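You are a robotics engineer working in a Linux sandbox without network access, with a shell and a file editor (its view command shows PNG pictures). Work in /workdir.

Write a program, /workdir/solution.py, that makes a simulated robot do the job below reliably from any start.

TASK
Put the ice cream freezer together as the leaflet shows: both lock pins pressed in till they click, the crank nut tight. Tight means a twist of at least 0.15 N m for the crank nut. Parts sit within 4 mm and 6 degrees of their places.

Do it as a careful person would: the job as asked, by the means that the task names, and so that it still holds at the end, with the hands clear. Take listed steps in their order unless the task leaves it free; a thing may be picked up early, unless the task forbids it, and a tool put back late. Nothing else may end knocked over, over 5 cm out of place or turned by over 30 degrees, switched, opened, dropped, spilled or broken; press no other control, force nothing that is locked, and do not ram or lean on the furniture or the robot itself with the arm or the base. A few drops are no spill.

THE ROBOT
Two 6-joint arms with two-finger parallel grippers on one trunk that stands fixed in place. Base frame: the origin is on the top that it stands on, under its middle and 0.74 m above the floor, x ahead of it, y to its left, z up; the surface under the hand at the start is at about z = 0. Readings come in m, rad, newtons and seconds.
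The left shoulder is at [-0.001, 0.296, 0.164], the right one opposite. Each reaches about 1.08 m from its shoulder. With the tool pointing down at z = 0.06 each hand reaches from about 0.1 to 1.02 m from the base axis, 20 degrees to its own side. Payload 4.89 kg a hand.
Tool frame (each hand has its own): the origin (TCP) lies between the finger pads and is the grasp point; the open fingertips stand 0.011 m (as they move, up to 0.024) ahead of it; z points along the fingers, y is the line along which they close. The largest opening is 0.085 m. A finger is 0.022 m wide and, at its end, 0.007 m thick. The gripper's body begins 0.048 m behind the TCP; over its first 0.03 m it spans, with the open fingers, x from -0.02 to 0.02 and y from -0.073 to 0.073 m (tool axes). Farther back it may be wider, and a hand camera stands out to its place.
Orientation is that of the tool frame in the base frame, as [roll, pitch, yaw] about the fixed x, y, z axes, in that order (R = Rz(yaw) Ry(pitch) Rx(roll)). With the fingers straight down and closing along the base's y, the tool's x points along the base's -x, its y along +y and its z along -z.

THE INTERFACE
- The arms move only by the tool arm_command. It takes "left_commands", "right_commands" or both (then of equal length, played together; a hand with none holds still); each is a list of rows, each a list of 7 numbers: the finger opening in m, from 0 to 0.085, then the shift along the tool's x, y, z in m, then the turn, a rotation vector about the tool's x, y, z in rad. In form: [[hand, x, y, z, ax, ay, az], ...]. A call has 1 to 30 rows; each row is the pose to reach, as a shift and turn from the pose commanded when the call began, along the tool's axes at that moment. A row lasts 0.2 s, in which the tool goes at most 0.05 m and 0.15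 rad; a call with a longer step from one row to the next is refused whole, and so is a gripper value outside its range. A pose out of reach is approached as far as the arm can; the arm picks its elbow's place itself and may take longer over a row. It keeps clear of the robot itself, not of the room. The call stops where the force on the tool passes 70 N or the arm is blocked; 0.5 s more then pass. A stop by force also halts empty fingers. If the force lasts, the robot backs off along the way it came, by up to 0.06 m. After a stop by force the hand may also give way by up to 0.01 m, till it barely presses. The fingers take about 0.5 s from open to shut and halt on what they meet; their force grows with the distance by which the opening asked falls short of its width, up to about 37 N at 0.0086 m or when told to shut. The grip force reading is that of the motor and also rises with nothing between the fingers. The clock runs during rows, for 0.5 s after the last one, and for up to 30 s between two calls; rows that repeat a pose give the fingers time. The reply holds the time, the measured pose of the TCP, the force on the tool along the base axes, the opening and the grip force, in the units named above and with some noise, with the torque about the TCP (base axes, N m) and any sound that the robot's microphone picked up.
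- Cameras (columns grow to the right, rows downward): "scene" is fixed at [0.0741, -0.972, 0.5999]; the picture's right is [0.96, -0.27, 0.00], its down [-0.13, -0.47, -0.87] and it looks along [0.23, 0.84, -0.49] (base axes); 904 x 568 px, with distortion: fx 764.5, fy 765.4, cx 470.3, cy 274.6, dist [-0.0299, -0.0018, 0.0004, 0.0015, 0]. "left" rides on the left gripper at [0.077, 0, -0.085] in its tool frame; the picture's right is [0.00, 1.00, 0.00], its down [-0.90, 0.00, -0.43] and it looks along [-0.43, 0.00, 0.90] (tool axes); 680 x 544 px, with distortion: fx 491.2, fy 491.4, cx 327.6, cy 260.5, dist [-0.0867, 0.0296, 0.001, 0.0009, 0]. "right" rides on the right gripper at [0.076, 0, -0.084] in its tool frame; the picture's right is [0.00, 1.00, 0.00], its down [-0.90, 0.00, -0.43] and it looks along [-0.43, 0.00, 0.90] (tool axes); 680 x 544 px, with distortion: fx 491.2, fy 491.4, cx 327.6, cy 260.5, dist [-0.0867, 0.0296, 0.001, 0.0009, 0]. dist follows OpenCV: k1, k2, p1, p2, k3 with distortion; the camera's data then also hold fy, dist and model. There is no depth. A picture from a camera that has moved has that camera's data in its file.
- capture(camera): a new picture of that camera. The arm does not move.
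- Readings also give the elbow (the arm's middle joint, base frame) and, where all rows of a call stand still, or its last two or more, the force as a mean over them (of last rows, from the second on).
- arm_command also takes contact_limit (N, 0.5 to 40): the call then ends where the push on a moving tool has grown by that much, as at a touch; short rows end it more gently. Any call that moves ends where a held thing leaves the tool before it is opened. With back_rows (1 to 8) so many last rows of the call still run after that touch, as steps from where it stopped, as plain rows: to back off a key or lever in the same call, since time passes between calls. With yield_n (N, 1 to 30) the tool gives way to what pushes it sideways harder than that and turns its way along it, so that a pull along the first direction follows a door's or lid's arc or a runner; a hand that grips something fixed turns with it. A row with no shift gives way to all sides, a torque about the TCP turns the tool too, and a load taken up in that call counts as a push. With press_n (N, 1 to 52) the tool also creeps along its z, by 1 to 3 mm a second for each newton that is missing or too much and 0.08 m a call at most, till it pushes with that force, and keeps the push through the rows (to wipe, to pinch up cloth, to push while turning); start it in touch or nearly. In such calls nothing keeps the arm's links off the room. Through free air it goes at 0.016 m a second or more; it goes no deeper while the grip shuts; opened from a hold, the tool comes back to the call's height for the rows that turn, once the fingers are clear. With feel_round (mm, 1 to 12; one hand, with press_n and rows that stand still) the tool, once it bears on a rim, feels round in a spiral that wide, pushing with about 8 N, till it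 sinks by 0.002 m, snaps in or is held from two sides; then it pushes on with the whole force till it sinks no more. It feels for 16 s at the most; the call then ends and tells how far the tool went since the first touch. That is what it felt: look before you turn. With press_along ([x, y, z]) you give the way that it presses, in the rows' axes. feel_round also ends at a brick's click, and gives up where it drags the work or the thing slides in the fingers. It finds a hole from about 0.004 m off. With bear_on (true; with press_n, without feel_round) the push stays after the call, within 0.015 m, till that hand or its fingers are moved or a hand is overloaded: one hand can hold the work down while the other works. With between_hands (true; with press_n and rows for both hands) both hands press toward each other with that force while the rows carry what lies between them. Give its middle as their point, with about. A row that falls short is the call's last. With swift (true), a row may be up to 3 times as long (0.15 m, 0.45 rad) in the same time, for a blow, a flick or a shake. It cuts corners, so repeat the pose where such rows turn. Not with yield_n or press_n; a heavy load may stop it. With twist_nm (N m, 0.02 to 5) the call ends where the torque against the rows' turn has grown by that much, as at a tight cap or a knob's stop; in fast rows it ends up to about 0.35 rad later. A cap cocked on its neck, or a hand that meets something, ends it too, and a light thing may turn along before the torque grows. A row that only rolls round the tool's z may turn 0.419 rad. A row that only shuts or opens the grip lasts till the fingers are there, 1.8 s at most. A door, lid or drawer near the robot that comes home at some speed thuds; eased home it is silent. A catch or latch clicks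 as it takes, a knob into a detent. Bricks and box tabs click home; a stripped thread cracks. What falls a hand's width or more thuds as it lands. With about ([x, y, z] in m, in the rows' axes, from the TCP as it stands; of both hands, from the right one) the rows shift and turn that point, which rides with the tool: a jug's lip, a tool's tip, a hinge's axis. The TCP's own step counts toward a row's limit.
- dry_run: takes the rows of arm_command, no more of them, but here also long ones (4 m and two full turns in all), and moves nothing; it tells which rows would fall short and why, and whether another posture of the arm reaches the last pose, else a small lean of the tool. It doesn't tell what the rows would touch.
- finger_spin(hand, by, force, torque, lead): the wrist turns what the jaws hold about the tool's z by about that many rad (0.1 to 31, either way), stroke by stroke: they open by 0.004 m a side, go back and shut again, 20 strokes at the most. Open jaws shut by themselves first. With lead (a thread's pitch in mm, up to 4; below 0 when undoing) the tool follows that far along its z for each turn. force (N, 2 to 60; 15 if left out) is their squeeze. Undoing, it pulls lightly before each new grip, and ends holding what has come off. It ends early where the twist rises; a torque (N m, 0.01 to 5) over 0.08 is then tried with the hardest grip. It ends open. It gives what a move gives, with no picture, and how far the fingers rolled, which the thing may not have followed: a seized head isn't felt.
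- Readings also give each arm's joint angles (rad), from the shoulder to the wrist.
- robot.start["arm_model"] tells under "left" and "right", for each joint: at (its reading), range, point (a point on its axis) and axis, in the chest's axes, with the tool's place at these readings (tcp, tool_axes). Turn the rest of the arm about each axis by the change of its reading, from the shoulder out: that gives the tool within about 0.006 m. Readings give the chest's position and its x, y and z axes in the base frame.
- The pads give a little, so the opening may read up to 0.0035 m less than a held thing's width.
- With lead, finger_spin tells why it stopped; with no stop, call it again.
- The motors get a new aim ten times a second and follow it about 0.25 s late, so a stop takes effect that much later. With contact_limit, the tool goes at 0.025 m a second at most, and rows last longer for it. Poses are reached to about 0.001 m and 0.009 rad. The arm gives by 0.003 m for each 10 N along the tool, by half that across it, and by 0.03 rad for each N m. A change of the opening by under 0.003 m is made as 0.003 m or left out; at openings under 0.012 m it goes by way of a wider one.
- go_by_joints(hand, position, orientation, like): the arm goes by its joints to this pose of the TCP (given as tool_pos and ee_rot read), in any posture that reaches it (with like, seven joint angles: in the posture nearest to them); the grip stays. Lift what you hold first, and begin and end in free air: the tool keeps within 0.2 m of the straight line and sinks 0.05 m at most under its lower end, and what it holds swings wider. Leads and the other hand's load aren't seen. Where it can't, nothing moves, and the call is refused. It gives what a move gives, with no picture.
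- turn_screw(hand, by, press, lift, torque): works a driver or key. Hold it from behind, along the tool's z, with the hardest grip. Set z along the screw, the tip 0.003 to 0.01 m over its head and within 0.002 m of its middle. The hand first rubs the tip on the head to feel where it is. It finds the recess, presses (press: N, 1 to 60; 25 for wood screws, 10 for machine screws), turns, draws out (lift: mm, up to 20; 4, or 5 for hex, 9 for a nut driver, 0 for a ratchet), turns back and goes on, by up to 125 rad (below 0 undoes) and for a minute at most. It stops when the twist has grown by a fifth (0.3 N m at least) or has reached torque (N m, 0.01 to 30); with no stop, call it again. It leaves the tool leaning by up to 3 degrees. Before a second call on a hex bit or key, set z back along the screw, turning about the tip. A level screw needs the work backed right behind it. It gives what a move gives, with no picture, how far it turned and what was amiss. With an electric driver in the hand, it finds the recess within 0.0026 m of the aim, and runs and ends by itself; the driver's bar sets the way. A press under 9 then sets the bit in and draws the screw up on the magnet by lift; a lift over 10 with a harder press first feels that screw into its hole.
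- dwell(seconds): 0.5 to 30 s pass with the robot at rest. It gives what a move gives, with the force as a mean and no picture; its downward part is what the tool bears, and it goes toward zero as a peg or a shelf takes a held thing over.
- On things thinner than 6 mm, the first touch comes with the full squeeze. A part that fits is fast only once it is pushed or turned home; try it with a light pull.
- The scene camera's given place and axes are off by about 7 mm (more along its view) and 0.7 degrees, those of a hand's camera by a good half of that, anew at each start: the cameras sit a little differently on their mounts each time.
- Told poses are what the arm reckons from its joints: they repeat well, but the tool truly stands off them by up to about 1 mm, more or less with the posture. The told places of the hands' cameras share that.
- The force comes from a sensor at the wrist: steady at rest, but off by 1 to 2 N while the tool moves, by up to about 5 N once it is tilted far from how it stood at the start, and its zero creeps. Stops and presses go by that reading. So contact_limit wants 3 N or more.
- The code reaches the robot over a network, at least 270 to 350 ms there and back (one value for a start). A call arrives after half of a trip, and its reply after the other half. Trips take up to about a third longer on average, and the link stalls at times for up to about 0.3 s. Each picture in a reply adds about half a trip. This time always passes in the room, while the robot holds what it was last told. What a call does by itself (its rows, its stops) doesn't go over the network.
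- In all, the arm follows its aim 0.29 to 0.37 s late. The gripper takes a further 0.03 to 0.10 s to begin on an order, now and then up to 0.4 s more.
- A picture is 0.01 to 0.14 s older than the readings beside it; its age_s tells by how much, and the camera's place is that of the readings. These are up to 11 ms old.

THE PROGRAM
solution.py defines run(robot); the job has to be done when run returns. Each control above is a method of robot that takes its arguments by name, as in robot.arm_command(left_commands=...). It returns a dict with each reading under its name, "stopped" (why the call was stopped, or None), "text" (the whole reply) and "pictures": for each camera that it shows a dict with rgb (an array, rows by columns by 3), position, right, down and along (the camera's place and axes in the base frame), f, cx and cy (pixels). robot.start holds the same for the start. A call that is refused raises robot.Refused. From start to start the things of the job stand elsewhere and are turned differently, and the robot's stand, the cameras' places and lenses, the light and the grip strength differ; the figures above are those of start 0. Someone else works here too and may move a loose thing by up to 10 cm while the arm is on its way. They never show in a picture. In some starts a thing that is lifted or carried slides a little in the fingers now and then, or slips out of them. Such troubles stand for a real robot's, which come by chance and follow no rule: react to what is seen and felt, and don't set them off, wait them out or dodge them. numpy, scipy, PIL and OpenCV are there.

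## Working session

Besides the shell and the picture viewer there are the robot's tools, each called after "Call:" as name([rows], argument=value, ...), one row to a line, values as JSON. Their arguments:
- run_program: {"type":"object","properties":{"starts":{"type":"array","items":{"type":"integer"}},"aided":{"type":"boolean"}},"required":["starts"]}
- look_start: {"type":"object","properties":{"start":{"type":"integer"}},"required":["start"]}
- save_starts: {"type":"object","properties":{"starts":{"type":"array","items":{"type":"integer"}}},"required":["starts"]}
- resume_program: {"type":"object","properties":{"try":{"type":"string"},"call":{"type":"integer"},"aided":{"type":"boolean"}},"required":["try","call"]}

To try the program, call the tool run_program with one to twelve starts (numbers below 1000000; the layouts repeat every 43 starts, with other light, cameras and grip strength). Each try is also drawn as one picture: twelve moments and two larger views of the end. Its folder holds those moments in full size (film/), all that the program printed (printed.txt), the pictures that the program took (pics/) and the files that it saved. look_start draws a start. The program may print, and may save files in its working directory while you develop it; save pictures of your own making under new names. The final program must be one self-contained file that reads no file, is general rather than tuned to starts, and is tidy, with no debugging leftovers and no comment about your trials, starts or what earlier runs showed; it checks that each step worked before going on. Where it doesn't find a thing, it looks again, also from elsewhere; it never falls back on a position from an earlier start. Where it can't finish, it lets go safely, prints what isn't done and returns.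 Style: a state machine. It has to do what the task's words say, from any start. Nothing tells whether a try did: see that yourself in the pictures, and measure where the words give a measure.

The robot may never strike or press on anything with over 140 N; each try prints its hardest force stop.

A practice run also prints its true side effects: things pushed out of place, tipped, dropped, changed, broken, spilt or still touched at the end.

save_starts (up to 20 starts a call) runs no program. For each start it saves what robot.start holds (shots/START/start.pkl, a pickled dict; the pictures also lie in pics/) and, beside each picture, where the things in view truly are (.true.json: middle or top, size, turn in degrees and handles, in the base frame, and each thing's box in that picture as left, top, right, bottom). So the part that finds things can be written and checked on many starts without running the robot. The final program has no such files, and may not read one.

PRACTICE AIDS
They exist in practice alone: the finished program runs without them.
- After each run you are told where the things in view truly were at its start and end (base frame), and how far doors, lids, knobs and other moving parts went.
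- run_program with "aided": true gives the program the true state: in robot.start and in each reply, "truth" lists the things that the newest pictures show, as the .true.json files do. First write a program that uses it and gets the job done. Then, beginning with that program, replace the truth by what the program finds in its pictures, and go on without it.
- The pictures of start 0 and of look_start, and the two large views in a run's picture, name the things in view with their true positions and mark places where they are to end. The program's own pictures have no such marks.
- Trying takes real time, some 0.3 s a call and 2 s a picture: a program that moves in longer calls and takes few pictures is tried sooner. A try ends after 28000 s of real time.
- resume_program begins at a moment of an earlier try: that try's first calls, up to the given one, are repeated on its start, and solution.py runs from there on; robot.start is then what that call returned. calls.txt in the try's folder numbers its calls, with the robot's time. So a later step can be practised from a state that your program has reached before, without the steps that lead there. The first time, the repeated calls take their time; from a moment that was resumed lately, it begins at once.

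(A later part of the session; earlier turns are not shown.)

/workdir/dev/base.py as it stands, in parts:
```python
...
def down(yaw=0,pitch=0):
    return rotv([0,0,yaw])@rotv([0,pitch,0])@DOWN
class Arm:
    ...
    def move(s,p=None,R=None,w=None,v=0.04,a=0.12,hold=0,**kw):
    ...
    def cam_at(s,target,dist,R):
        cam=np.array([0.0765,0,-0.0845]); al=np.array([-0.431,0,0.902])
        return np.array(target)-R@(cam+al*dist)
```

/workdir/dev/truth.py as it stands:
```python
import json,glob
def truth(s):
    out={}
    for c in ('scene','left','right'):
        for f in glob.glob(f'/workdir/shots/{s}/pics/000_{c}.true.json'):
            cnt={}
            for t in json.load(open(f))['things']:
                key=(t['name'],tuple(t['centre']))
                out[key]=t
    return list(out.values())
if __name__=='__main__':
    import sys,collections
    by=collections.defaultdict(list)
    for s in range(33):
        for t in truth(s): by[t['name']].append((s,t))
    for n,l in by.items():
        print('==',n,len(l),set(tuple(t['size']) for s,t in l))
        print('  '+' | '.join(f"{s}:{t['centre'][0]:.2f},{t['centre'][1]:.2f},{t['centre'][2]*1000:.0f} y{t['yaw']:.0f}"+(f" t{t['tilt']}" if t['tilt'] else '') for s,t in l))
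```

View /workdir/dev/v.png

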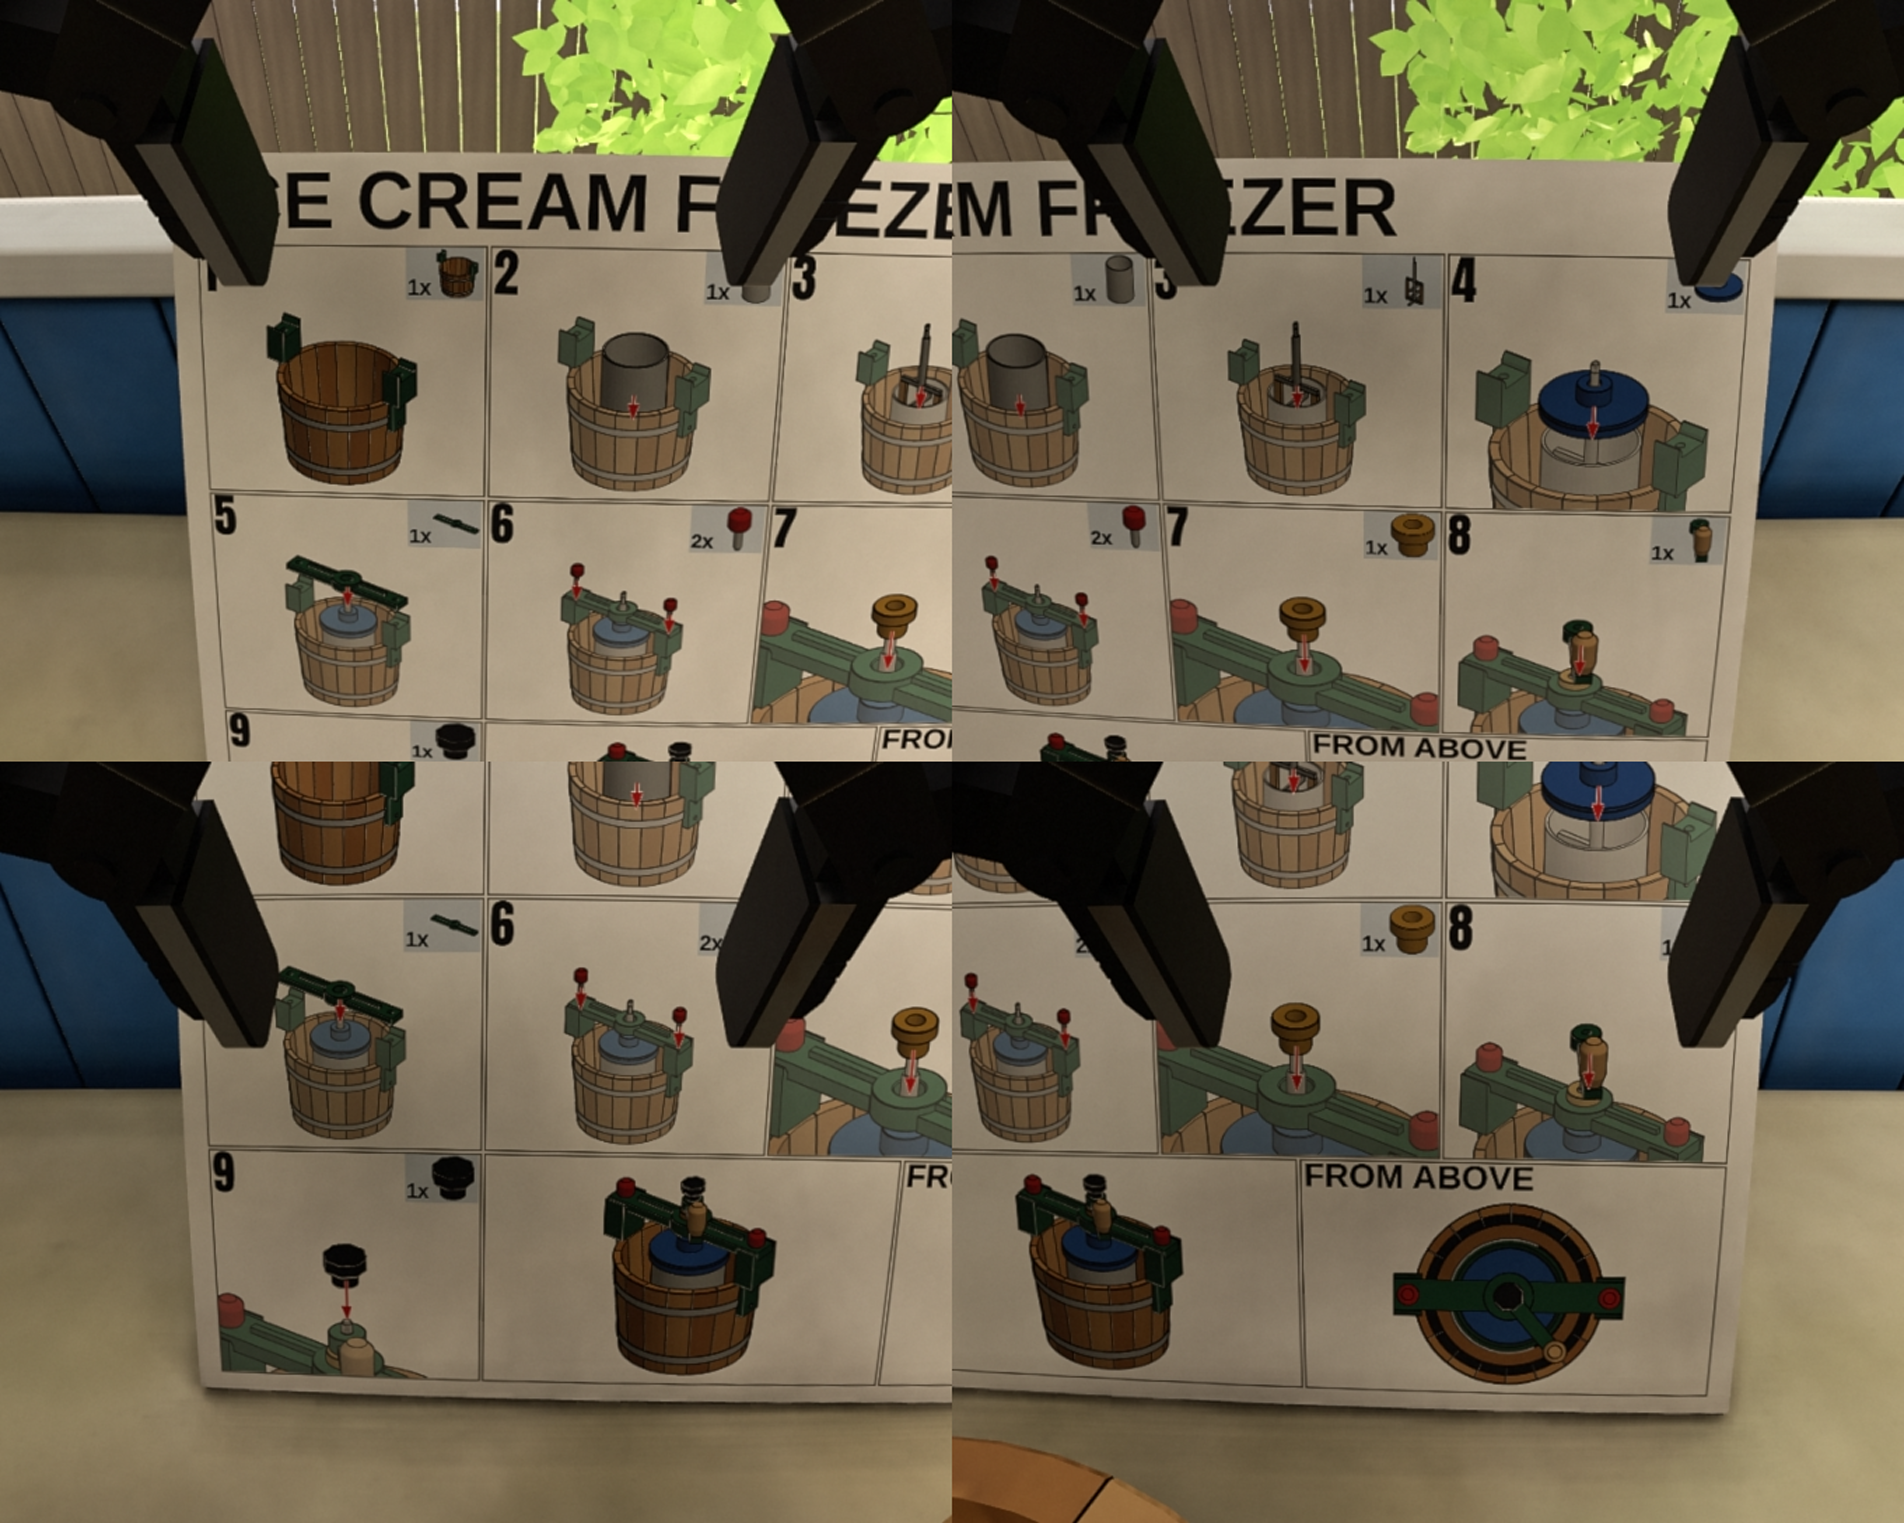

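View /workdir/runs/004_start0/film.png

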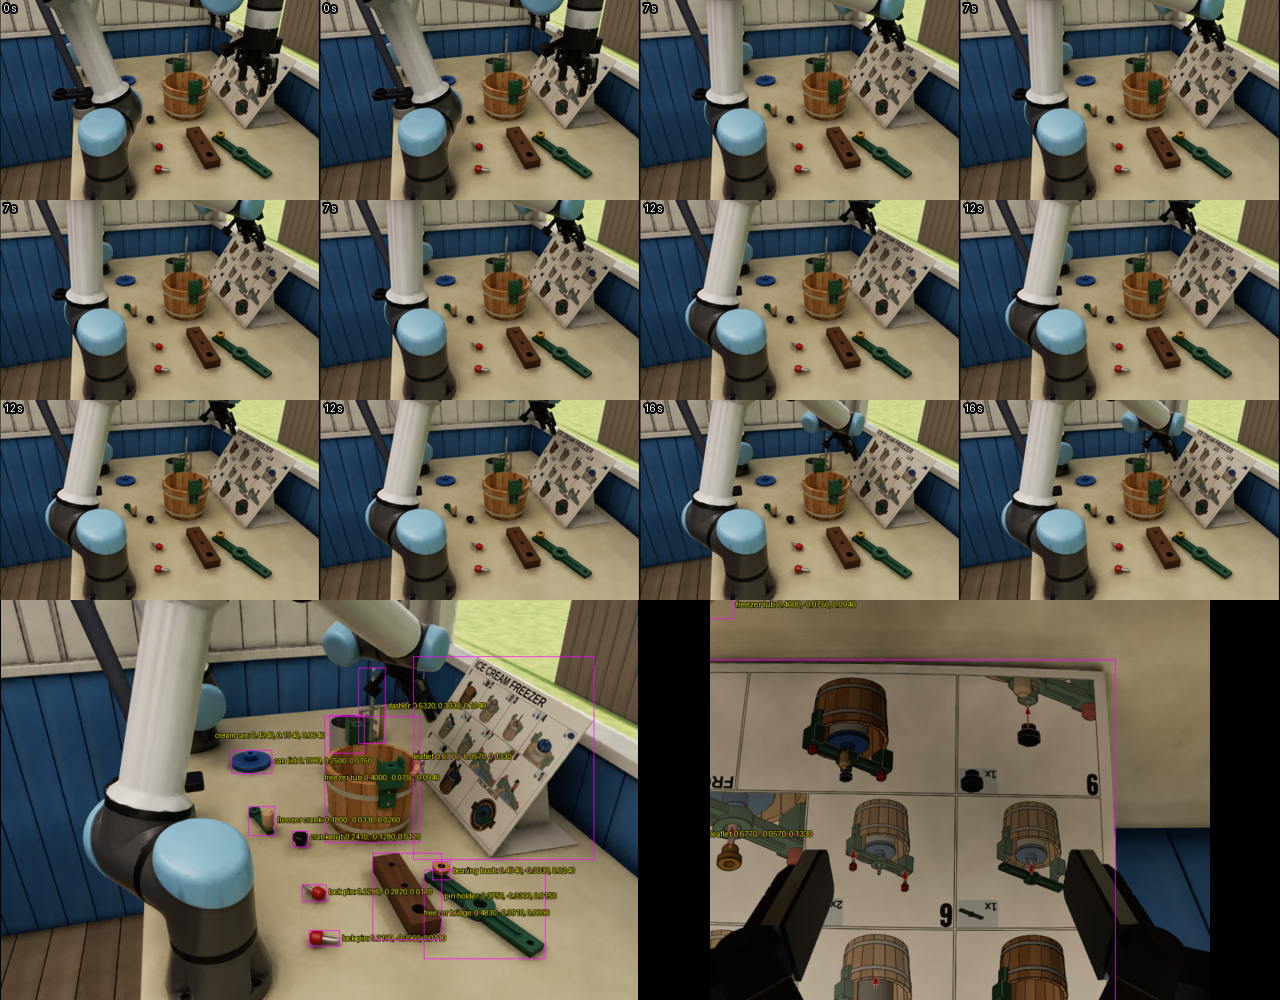

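```bash
cd /workdir; cat > dev/leaf.py <<'E'
import sys,pickle,cv2,numpy as np
sys.path.insert(0,'dev')
from truth import truth
def proj(pic,P):
    P=np.asarray(P,float).reshape(-1,3)
    R=np.array([pic['right'],pic['down'],pic['along']])
    K=np.array([[pic['f'],0,pic['cx']],[0,pic['fy'],pic['cy']],[0,0,1]])
    Pc=(P-pic['position'])@R.T
    return cv2.projectPoints(Pc,np.zeros(3),np.zeros(3),K,np.array(pic['dist'],float))[0].reshape(-1,2)
ims=[]
for s in range(33):
    d=pickle.load(open(f'shots/{s}/start.pkl','rb')); T=[t for t in truth(s) if t['name']=='leaflet'][0]
    tub=[t for t in truth(s) if t['name']=='freezer tub'][0]
    c=np.array(T['centre']); a=np.radians(T['yaw']); u=np.array([np.cos(a),np.sin(a),0]); v=np.array([-np.sin(a),np.cos(a),0])
    up=v*0.185+np.array([0,0,0.265]); up/=np.linalg.norm(up)
    g=np.mgrid[0:200,0:200]/200*0.13-0.065
    P=c+u*0.125-up*0.108+g[1][...,None]*u-g[0][...,None]*up
    pic=d['pictures']['scene']; q=proj(pic,P).reshape(200,200,2).astype(np.float32)
    im=cv2.remap(pic['rgb'][:,:,::-1],q[...,0],q[...,1],cv2.INTER_CUBIC)
    cv2.putText(im,f"{s} {tub['yaw']:.0f}",(3,195),0,0.6,(255,0,255),2); ims.append(im)
ims+=[ims[0]*0]*2
cv2.imwrite('dev/v.png',np.vstack([np.hstack(ims[i:i+7]) for i in range(0,35,7)]))
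E
python3 dev/leaf.py
```

```text
(no output)
```

View /workdir/dev/v.png

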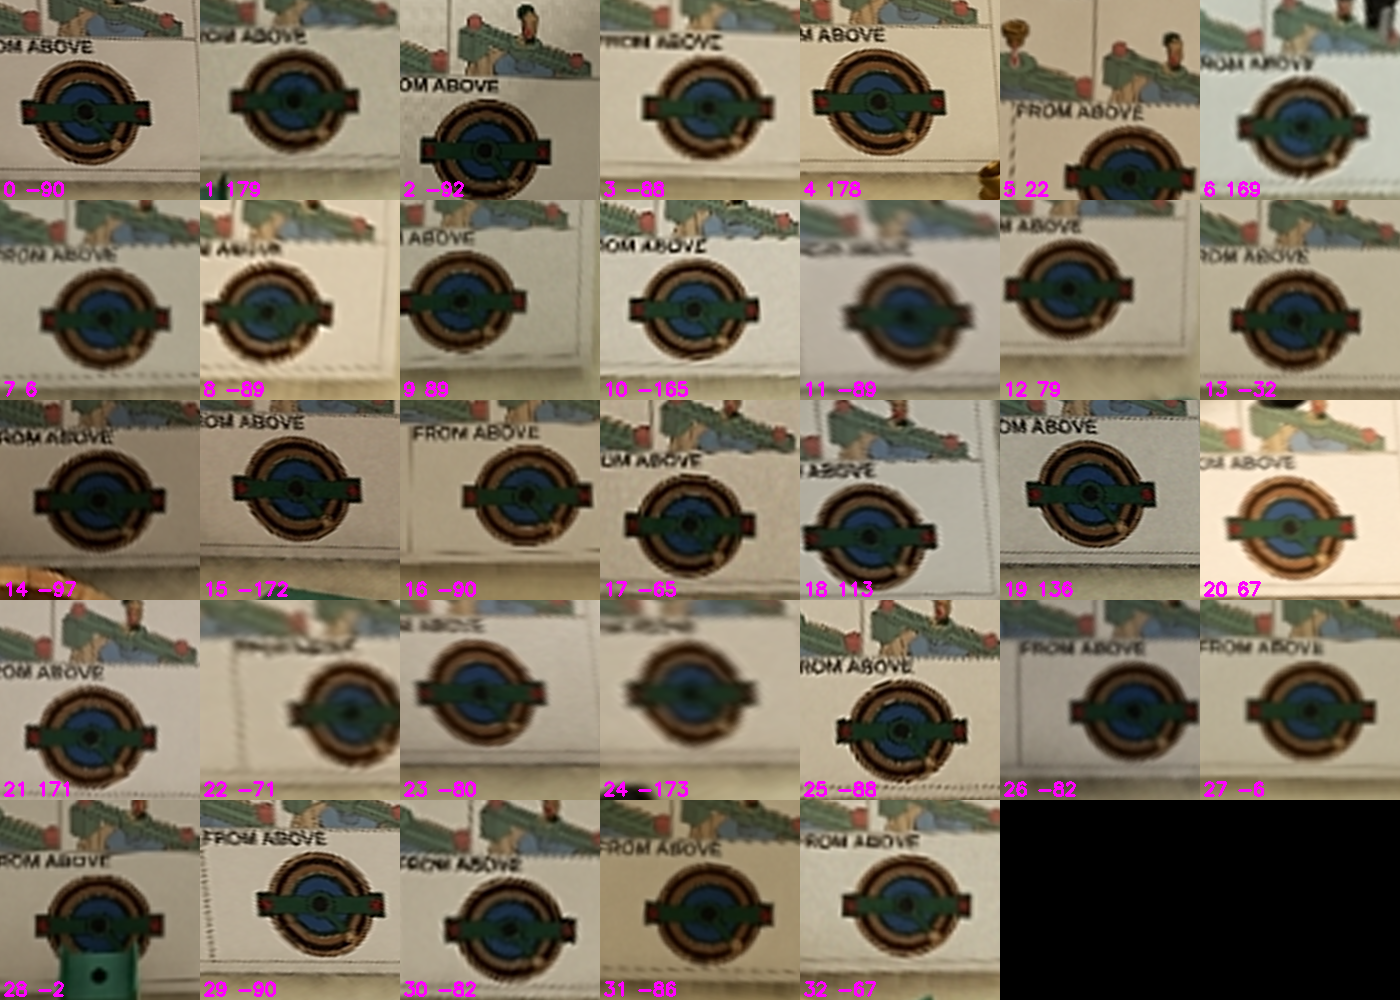

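```bash
cd /workdir; cat dev/base.py - > solution.py <<'E'
SH=[]
def shot(robot,A,tag,target,dist,yaw,pitch,up=0.33):
    Q=down(yaw,pitch); p=A.cam_at(target,dist,Q)
    if np.linalg.norm((p-A.p)[:2])>0.06 or True:
        z=max(up,A.p[2],p[2]) if up else None
        if z:
            A.move([A.p[0],A.p[1],z]); A.move([p[0],p[1],z],Q)
    r=A.move(p,Q,hold=1)
    c=robot.capture(camera=A.n)
    pic=c['pictures'][A.n]
    SH.append((tag,pic,c['truth'],r))
    print(tag,p,r[A.n+'_tool_pos'],r[A.n+'_joint angles'])
def run(robot):
    L=Arm(robot,'left'); R=Arm(robot,'right')
    L.move([0.45,0.35,0.40])
    V=0.446
    shot(robot,L,'dasher',[0.532,0.303,0.20],0.17,0,V)
    shot(robot,L,'dasher',[0.532,0.303,0.19],0.16,0,-0.3,up=0)
    shot(robot,L,'dasher',[0.532,0.303,0.19],0.16,-0.8,-0.5,up=0.28)
    shot(robot,L,'dasher',[0.532,0.303,0.10],0.32,-0.8,-0.5,up=0.28)
    shot(robot,L,'can',[0.424,0.154,0.128],0.22,0,V)
    shot(robot,L,'lid',[0.198,0.25,0.03],0.17,-1.5,V)
    shot(robot,L,'lid',[0.198,0.25,0.015],0.2,-1.5,-0.4,up=0.1)
    L.move([0.198,0.25,0.35]); L.move([0.45,0.45,0.40],down())
    shot(robot,R,'tub',[0.40,-0.075,0.18],0.26,0,V)
    shot(robot,R,'tub',[0.40,-0.17,0.18],0.16,0,V,up=0)
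    shot(robot,R,'tub',[0.40,-0.17,0.18],0.16,0,-0.2,up=0)
    shot(robot,R,'crank',[0.18,-0.033,0.01],0.18,1.2,V)
    shot(robot,R,'nut',[0.241,-0.128,0.012],0.16,1.2,0,up=0.1)
    shot(robot,R,'pin',[0.229,-0.282,0.011],0.16,1.5,V,up=0.1)
    shot(robot,R,'holder',[0.375,-0.33,0.03],0.2,0,V,up=0.1)
    shot(robot,R,'bridge',[0.483,-0.391,0.018],0.22,0.3,V,up=0.1)
    shot(robot,R,'bush',[0.454,-0.303,0.024],0.17,0.3,-0.45,up=0.1)
    pickle.dump(SH,open('photos.pkl','wb'))
E
```

```text
(no output)
```

Call:
run_program(starts=[0], aided=true)

```text
start 0: the program ran to its end; ended at 99 s after 61 calls; force stops 0; side effects: none; picture: runs/005_start0/film.png
truly, at the start (base frame, m): freezer tub middle [0.4, -0.075, 0.094], turned -90.0 degrees; cream can middle [0.424, 0.154, 0.064], turned -72.0 degrees; dasher middle [0.532, 0.303, 0.104], turned -166.0 degrees; can lid middle [0.198, 0.25, 0.015], turned -161.0 degrees; freezer bridge middle [0.483, -0.391, 0.009], turned -70.0 degrees; bearing bush middle [0.454, -0.303, 0.024], turned 6.0 degrees; lock pin middle [0.229, -0.282, 0.011], turned 128.0 degrees; lock pin middle [0.219, -0.396, 0.011], turned -25.0 degrees; crank nut middle [0.241, -0.128, 0.012], turned -26.0 degrees; leaflet middle [0.677, -0.057, 0.133], turned -91.0 degrees; pin holder middle [0.375, -0.33, 0.015], turned -90.0 degrees
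truly, at the end (base frame, m): freezer tub middle [0.4, -0.075, 0.094], turned -90.0 degrees; cream can middle [0.424, 0.154, 0.064], turned -72.0 degrees; dasher middle [0.532, 0.303, 0.104], turned -166.0 degrees; can lid middle [0.198, 0.25, 0.015], turned -161.0 degrees; freezer bridge middle [0.483, -0.391, 0.009], turned -70.0 degrees; bearing bush middle [0.454, -0.303, 0.024], turned 6.0 degrees; freezer crank middle [0.18, -0.033, 0.026], turned -76.0 degrees; lock pin middle [0.229, -0.282, 0.011], turned 128.0 degrees; lock pin middle [0.219, -0.396, 0.011], turned -25.0 degrees; crank nut middle [0.241, -0.128, 0.012], turned -26.0 degrees; pin holder middle [0.375, -0.33, 0.015], turned -90.0 degrees; leaflet middle [0.677, -0.057, 0.133], turned -91.0 degrees
dasher [0.5646 0.303  0.2607] [0.5647, 0.3025, 0.2599] [-0.026, 0.302, 0.0, 1.393, 1.25, 1.583, -0.024]
dasher [0.5215 0.303  0.2494] [0.5215, 0.3031, 0.2491] [-0.044, -0.19, 0.0, 2.101, 2.211, 1.559, -0.044]
dasher [0.5166 0.3188 0.2461] [0.5163, 0.3184, 0.2458] [-0.316, -0.269, 0.0, 2.203, 2.171, 1.124, -1.065]
dasher [0.4263 0.4119 0.2497] [0.4263, 0.4115, 0.2489] [-0.728, -0.555, 0.0, 2.295, 1.766, 1.07, -1.524]
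can [0.4566 0.154  0.2387] [0.4567, 0.1537, 0.2384] [0.251, 0.185, 0.0, 1.6, 1.349, 1.468, 0.227]
lid [0.2003 0.2175 0.0907] [0.2003, 0.2178, 0.0902] [0.716, -0.227, 0.0, 2.449, 1.901, 1.878, -0.733]
lid [0.1947 0.2962 0.0996] [0.1978, 0.2589, 0.0989] [0.169, -0.831, 0.0, 2.686, 1.857, 1.564, -1.33]
tub [ 0.4326 -0.075   0.3307] [0.432, -0.0757, 0.3306] [0.396, 0.213, 0.0, 1.333, 1.129, 1.405, 0.361]
tub [ 0.4326 -0.17    0.2307] [0.4325, -0.17, 0.2313] [0.232, 0.119, 0.0, 1.695, 1.377, 1.471, 0.209]
tub [ 0.3955 -0.17    0.2401] [0.3953, -0.1704, 0.2404] [0.356, -0.281, 0.0, 2.147, 2.056, 1.641, 0.349]
crank [ 0.1918 -0.0026  0.0807] [0.1919, -0.003, 0.0806] [1.002, 0.281, 0.0, 1.92, 1.761, 1.656, -0.178]
nut [ 0.2437 -0.121   0.0718] [0.2439, -0.1211, 0.0718] [0.628, -0.138, 0.0, 2.473, 2.332, 1.573, -0.571]
pin [ 0.2313 -0.2495  0.0617] [0.2315, -0.2503, 0.0623] [0.569, -0.185, 0.0, 2.527, 2.063, 1.923, -0.88]
holder [ 0.4076 -0.33    0.1207] [0.4075, -0.3309, 0.121] [-0.101, 0.042, 0.0, 2.084, 1.677, 1.611, -0.093]
bridge [ 0.5142 -0.3814  0.1287] [0.5142, -0.3815, 0.1291] [-0.117, 0.253, 0.0, 1.819, 1.662, 1.749, -0.379]
bush [ 0.4282 -0.311   0.0874] [0.428, -0.3114, 0.0875] [-0.215, -0.195, 0.0, 2.693, 2.896, 1.36, -0.469]
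```

```bash
cd /workdir; find . -name photos.pkl; cat > dev/grid.py <<'E'
import sys,cv2,numpy as np
def grid(ims,cols,out='/workdir/dev/v.png',scale=1,rot=False):
    ims=[cv2.rotate(i,cv2.ROTATE_180) if rot else i for i in ims]
    h=max(i.shape[0] for i in ims); w=max(i.shape[1] for i in ims)
    ims=[cv2.copyMakeBorder(i,0,h-i.shape[0],0,w-i.shape[1],0) for i in ims]
    while len(ims)%cols: ims.append(ims[0]*0)
    im=np.vstack([np.hstack(ims[i:i+cols]) for i in range(0,len(ims),cols)])
    if scale!=1: im=cv2.resize(im,None,fx=scale,fy=scale,interpolation=cv2.INTER_CUBIC if scale>1 else cv2.INTER_AREA)
    cv2.imwrite(out,im)
E
python3 - <<'E'
import sys; sys.path.insert(0,'dev')
from grid import *
import pickle,glob
SH=pickle.load(open(glob.glob('**/photos.pkl',recursive=True)[0],'rb'))
ims=[s[1]['rgb'][:,:,::-1].copy() for s in SH]
grid(ims[:6],3,'dev/v.png',rot=True); grid(ims[6:12],3,'dev/v2.png',rot=True); grid(ims[12:],2,'dev/v3.png',rot=True)
print(SH[0][2][:3])
E
```

```text
./runs/005_start0/photos.pkl
[{'name': 'freezer tub', 'centre': [0.4, -0.075, 0.094], 'size': [0.228, 0.185, 0.187], 'yaw': -90.0, 'tilt': 0, 'foot_top_z': [0.0, 0.187]}, {'name': 'cream can', 'centre': [0.424, 0.154, 0.064], 'size': [0.092, 0.092, 0.128], 'yaw': -72.0, 'tilt': 0, 'foot_top_z': [0.0, 0.128]}, {'name': 'dasher', 'centre': [0.532, 0.303, 0.104], 'size': [0.082, 0.082, 0.208], 'yaw': -166.0, 'tilt': 0, 'foot_top_z': [0.0, 0.208]}]
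```

View /workdir/dev/v.png

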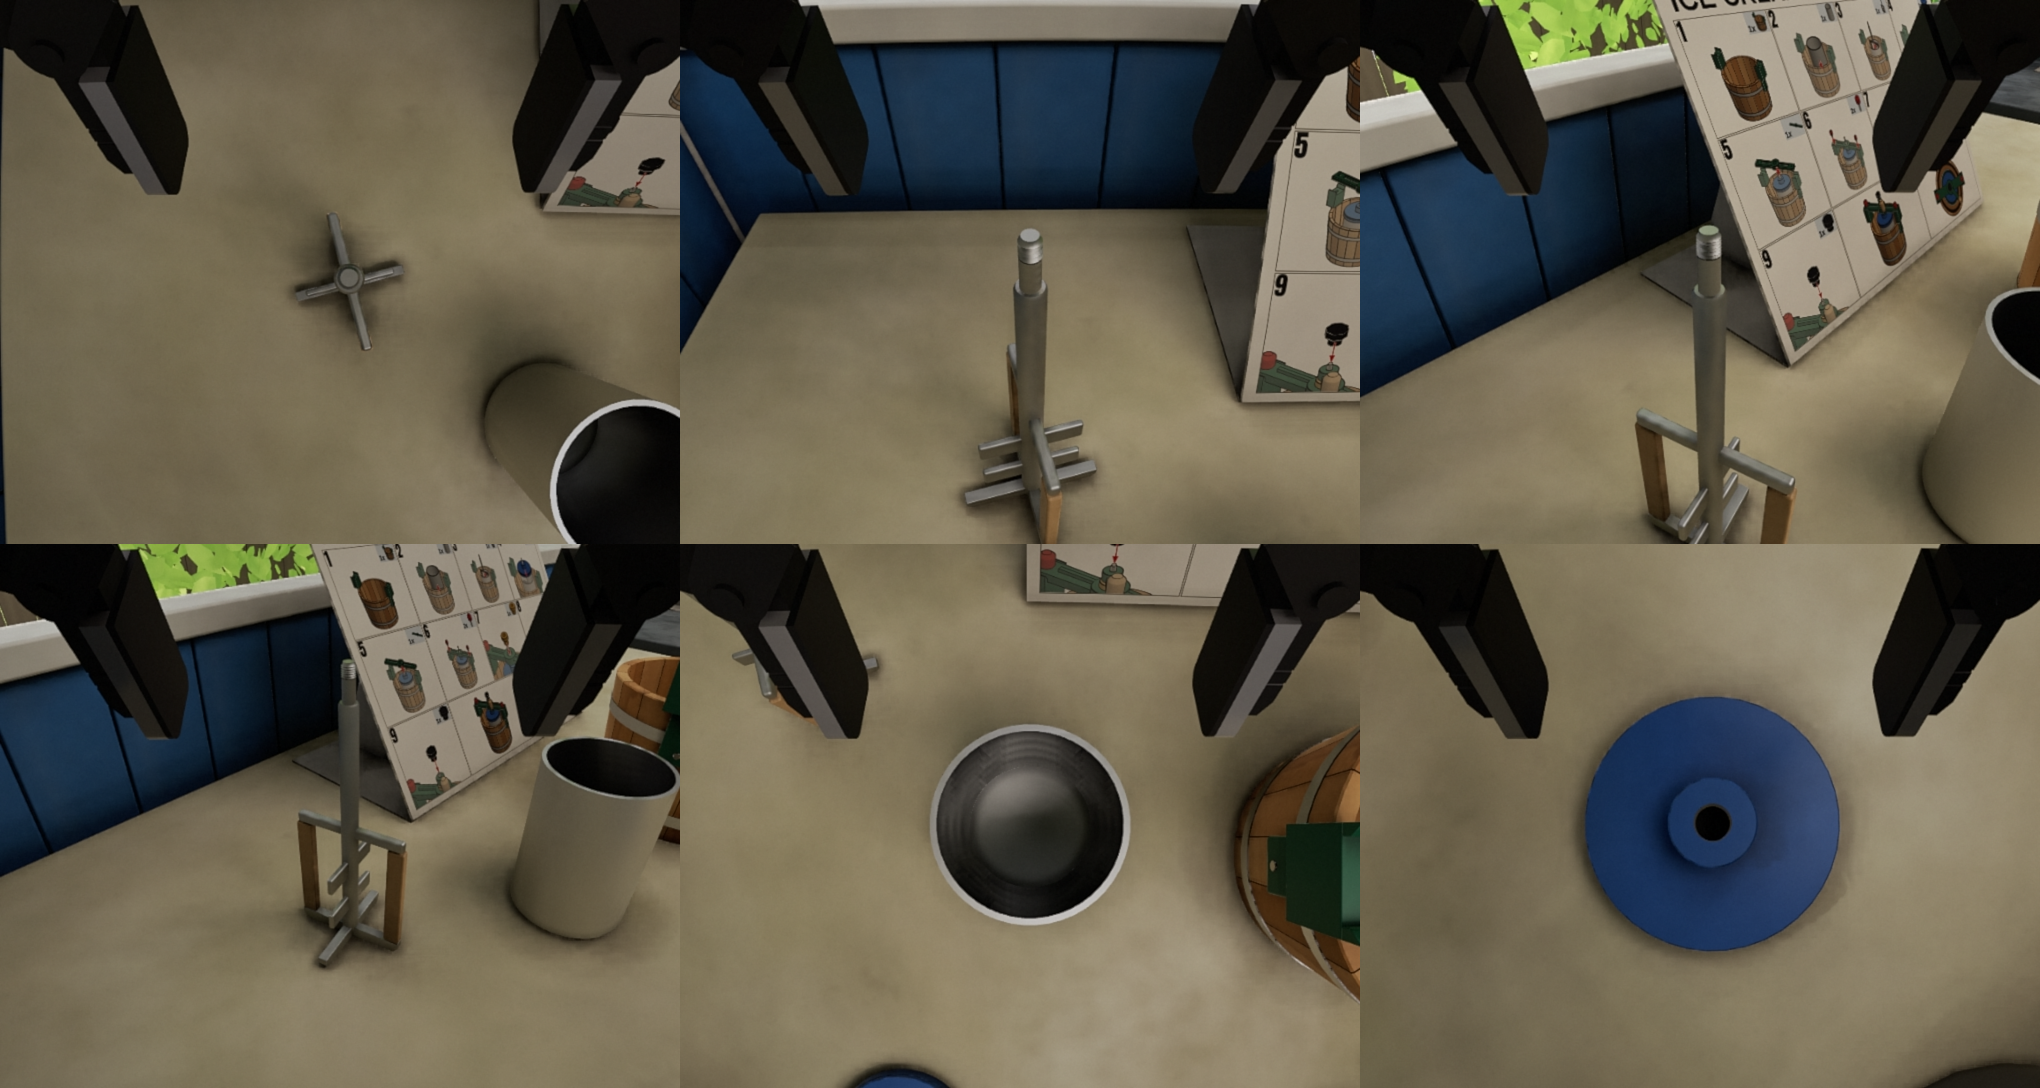

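View /workdir/dev/v2.png

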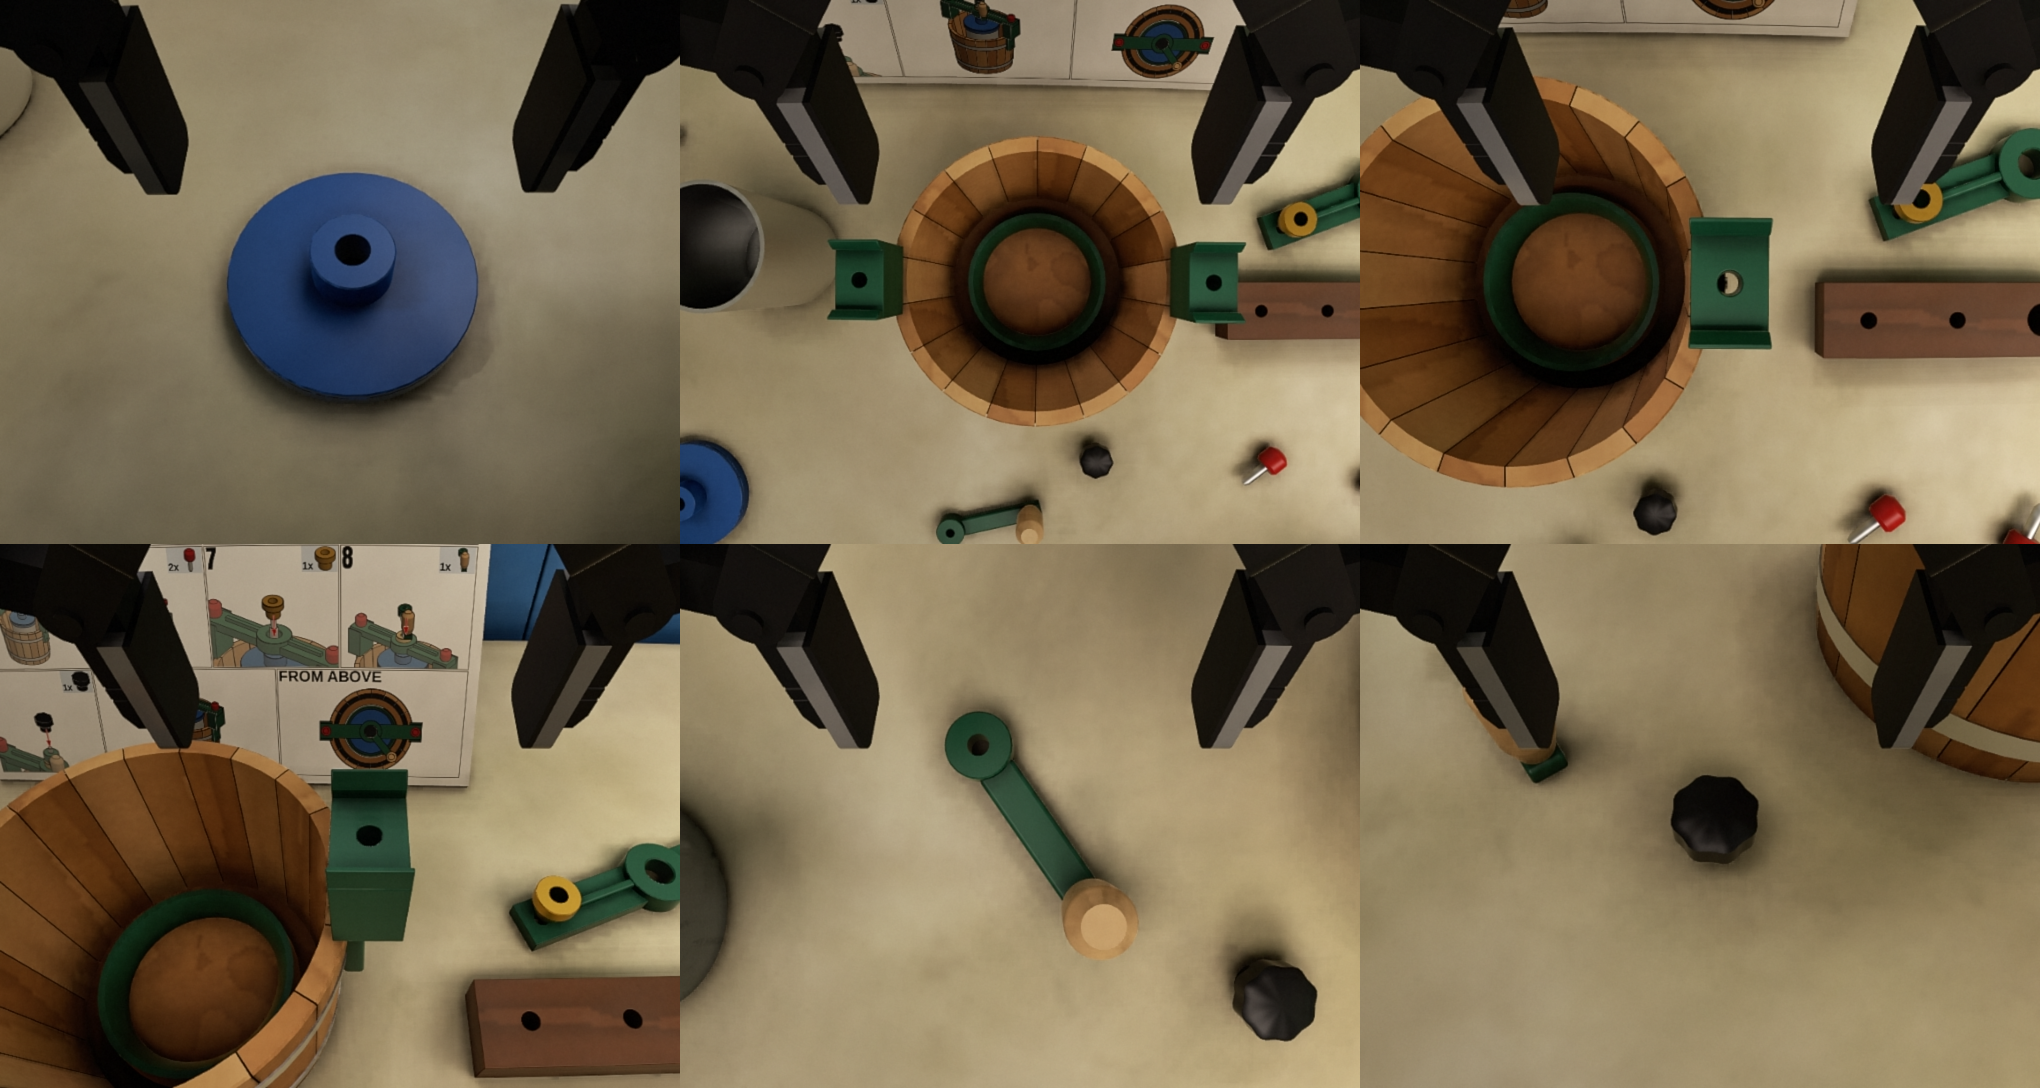

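View /workdir/dev/v3.png

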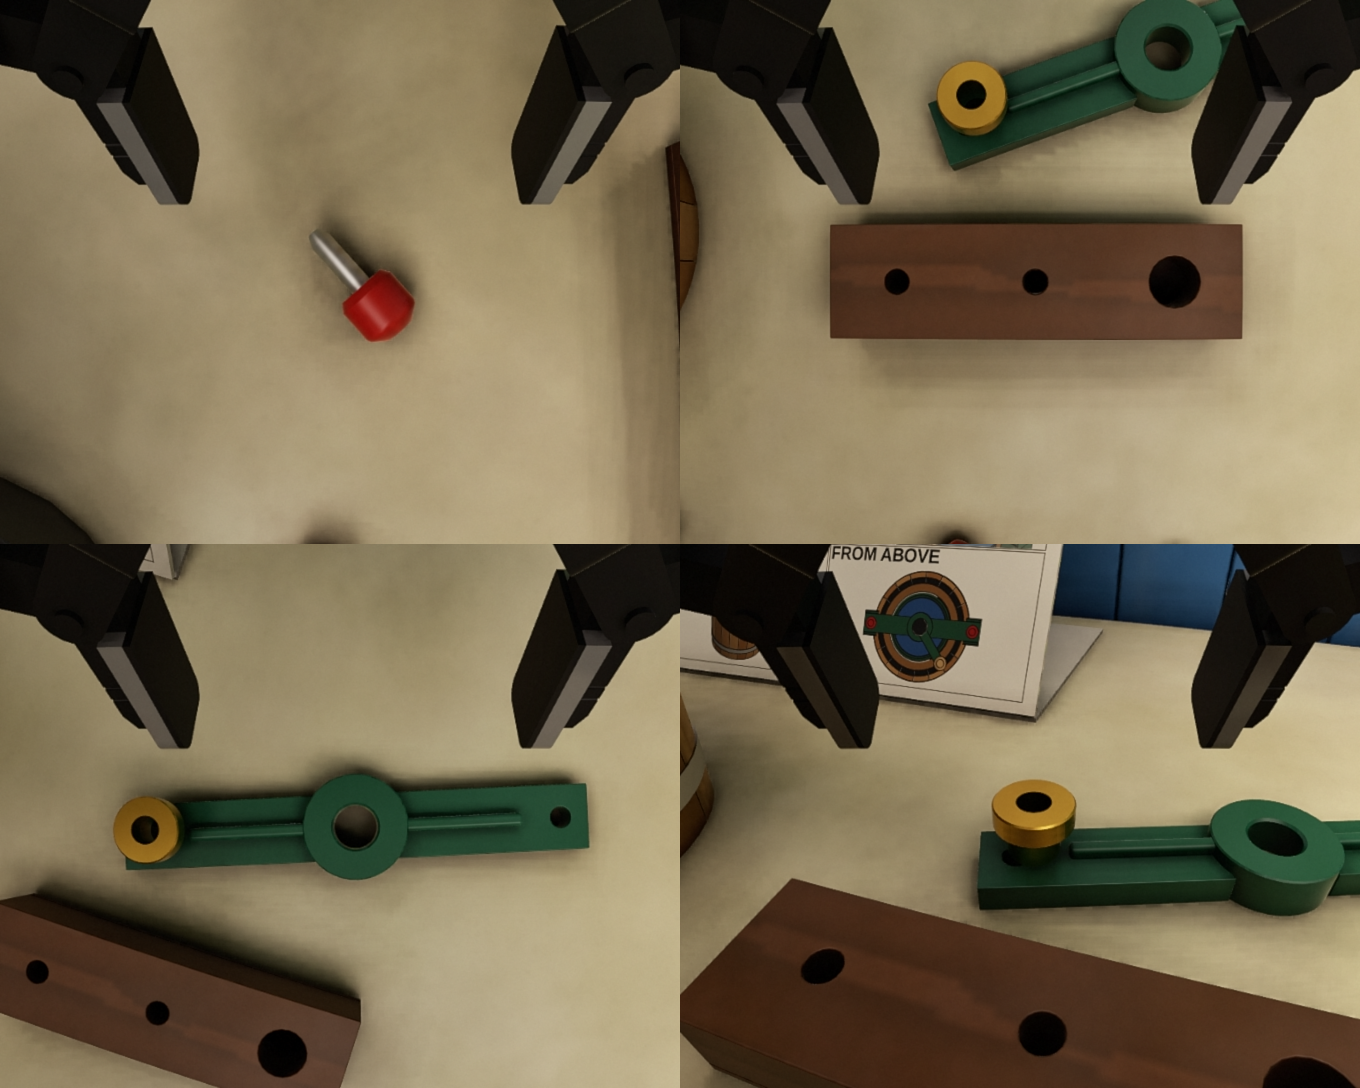

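```bash
cd /workdir; cat > dev/geo.py <<'E'
import numpy as np, cv2, pickle
np.set_printoptions(precision=4,suppress=True,linewidth=150)
def KD(pic): return np.array([[pic['f'],0,pic['cx']],[0,pic['fy'],pic['cy']],[0,0,1]]),np.array(pic['dist'],float)
def RR(pic): return np.array([pic['right'],pic['down'],pic['along']])
def proj(pic,P):
    P=np.asarray(P,float); sh=P.shape[:-1]; K,D=KD(pic)
    Pc=(P.reshape(-1,3)-pic['position'])@RR(pic).T
    x=Pc[:,0]/Pc[:,2]; y=Pc[:,1]/Pc[:,2]; r2=x*x+y*y; k=1+D[0]*r2+D[1]*r2*r2+D[4]*r2**3
    u=x*k+2*D[2]*x*y+D[3]*(r2+2*x*x); v=y*k+D[2]*(r2+2*y*y)+2*D[3]*x*y
    return np.stack([u*K[0,0]+K[0,2],v*K[1,1]+K[1,2]],-1).reshape(*sh,2)
def rays(pic,uv):
    K,D=KD(pic); n=cv2.undistortPoints(np.asarray(uv,float).reshape(-1,1,2),K,D).reshape(-1,2)
    return np.c_[n,np.ones(len(n))]@RR(pic)
def onz(pic,uv,z):
    d=rays(pic,uv); return pic['position']+d*((z-pic['position'][2])/d[:,2])[:,None]
def plane(pic,o,u,v,ur,vr,res=0.0001,tick=0.005,gain=1.0):
    us=np.arange(ur[0],ur[1],res); vs=np.arange(vr[1],vr[0],-res)
    P=np.array(o)+us[None,:,None]*np.array(u)+vs[:,None,None]*np.array(v)
    q=proj(pic,P).astype(np.float32)
    im=cv2.remap(np.ascontiguousarray(pic['rgb'][:,:,::-1]),q[...,0],q[...,1],cv2.INTER_CUBIC)
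    im=np.clip(255*(im/255.)**(1/gain),0,255).astype(np.uint8)
    if tick:
      for t in np.arange(np.ceil(ur[0]/tick),ur[1]/tick):
        x=int((t*tick-ur[0])/res); cv2.line(im,(x,0),(x,10),(0,255,255)); cv2.putText(im,f'{t*tick*1000:.0f}',(x-8,24),0,0.4,(0,255,255))
        for t2 in np.arange(np.ceil(vr[0]/tick),vr[1]/tick):
            y=int((vr[1]-t2*tick)/res); im[y:y+2,x:x+2]=(0,255,255)
      for t in np.arange(np.ceil(vr[0]/tick),vr[1]/tick):
        y=int((vr[1]-t*tick)/res); cv2.line(im,(0,y),(10,y),(0,255,255)); cv2.putText(im,f'{t*tick*1000:.0f}',(12,y+4),0,0.4,(0,255,255))
    return im
def side(pic,c,ur,vr,**k):
    d=np.array([c[0],c[1],0])-pic['position']; d[2]=0; d/=np.linalg.norm(d)
    return plane(pic,[c[0],c[1],0],[d[1],-d[0],0],[0,0,1],ur,vr,**k)
def top(pic,c,z,ur,vr,yaw=0,**k):
    a=np.radians(yaw)
    return plane(pic,[c[0],c[1],z],[np.cos(a),np.sin(a),0],[-np.sin(a),np.cos(a),0],ur,vr,**k)
E
python3 - <<'E'
import sys; sys.path.insert(0,'dev')
from grid import *; from geo import *
SH=pickle.load(open('runs/005_start0/photos.pkl','rb')); P=[s[1] for s in SH]
r=(-.03,.03)
ims=[side(P[2],[.532,.303],r,(.155,.215)), top(P[10],[.18,-.033],0.012,(-.06,0),r,yaw=-76,gain=1.5), top(P[8],[.4,-.075],0.177,(.07,.13),r,yaw=-90,gain=1.5),
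top(P[12],[.229,-.282],0.011,r,r,yaw=128),side(P[15],[.454,-.303],r,(0,.06),gain=1.3),top(P[14],[.483,-.391],0.018,r,r,yaw=-70,gain=1.5)]
grid(ims,3)
E
```

```text
(no output)
```

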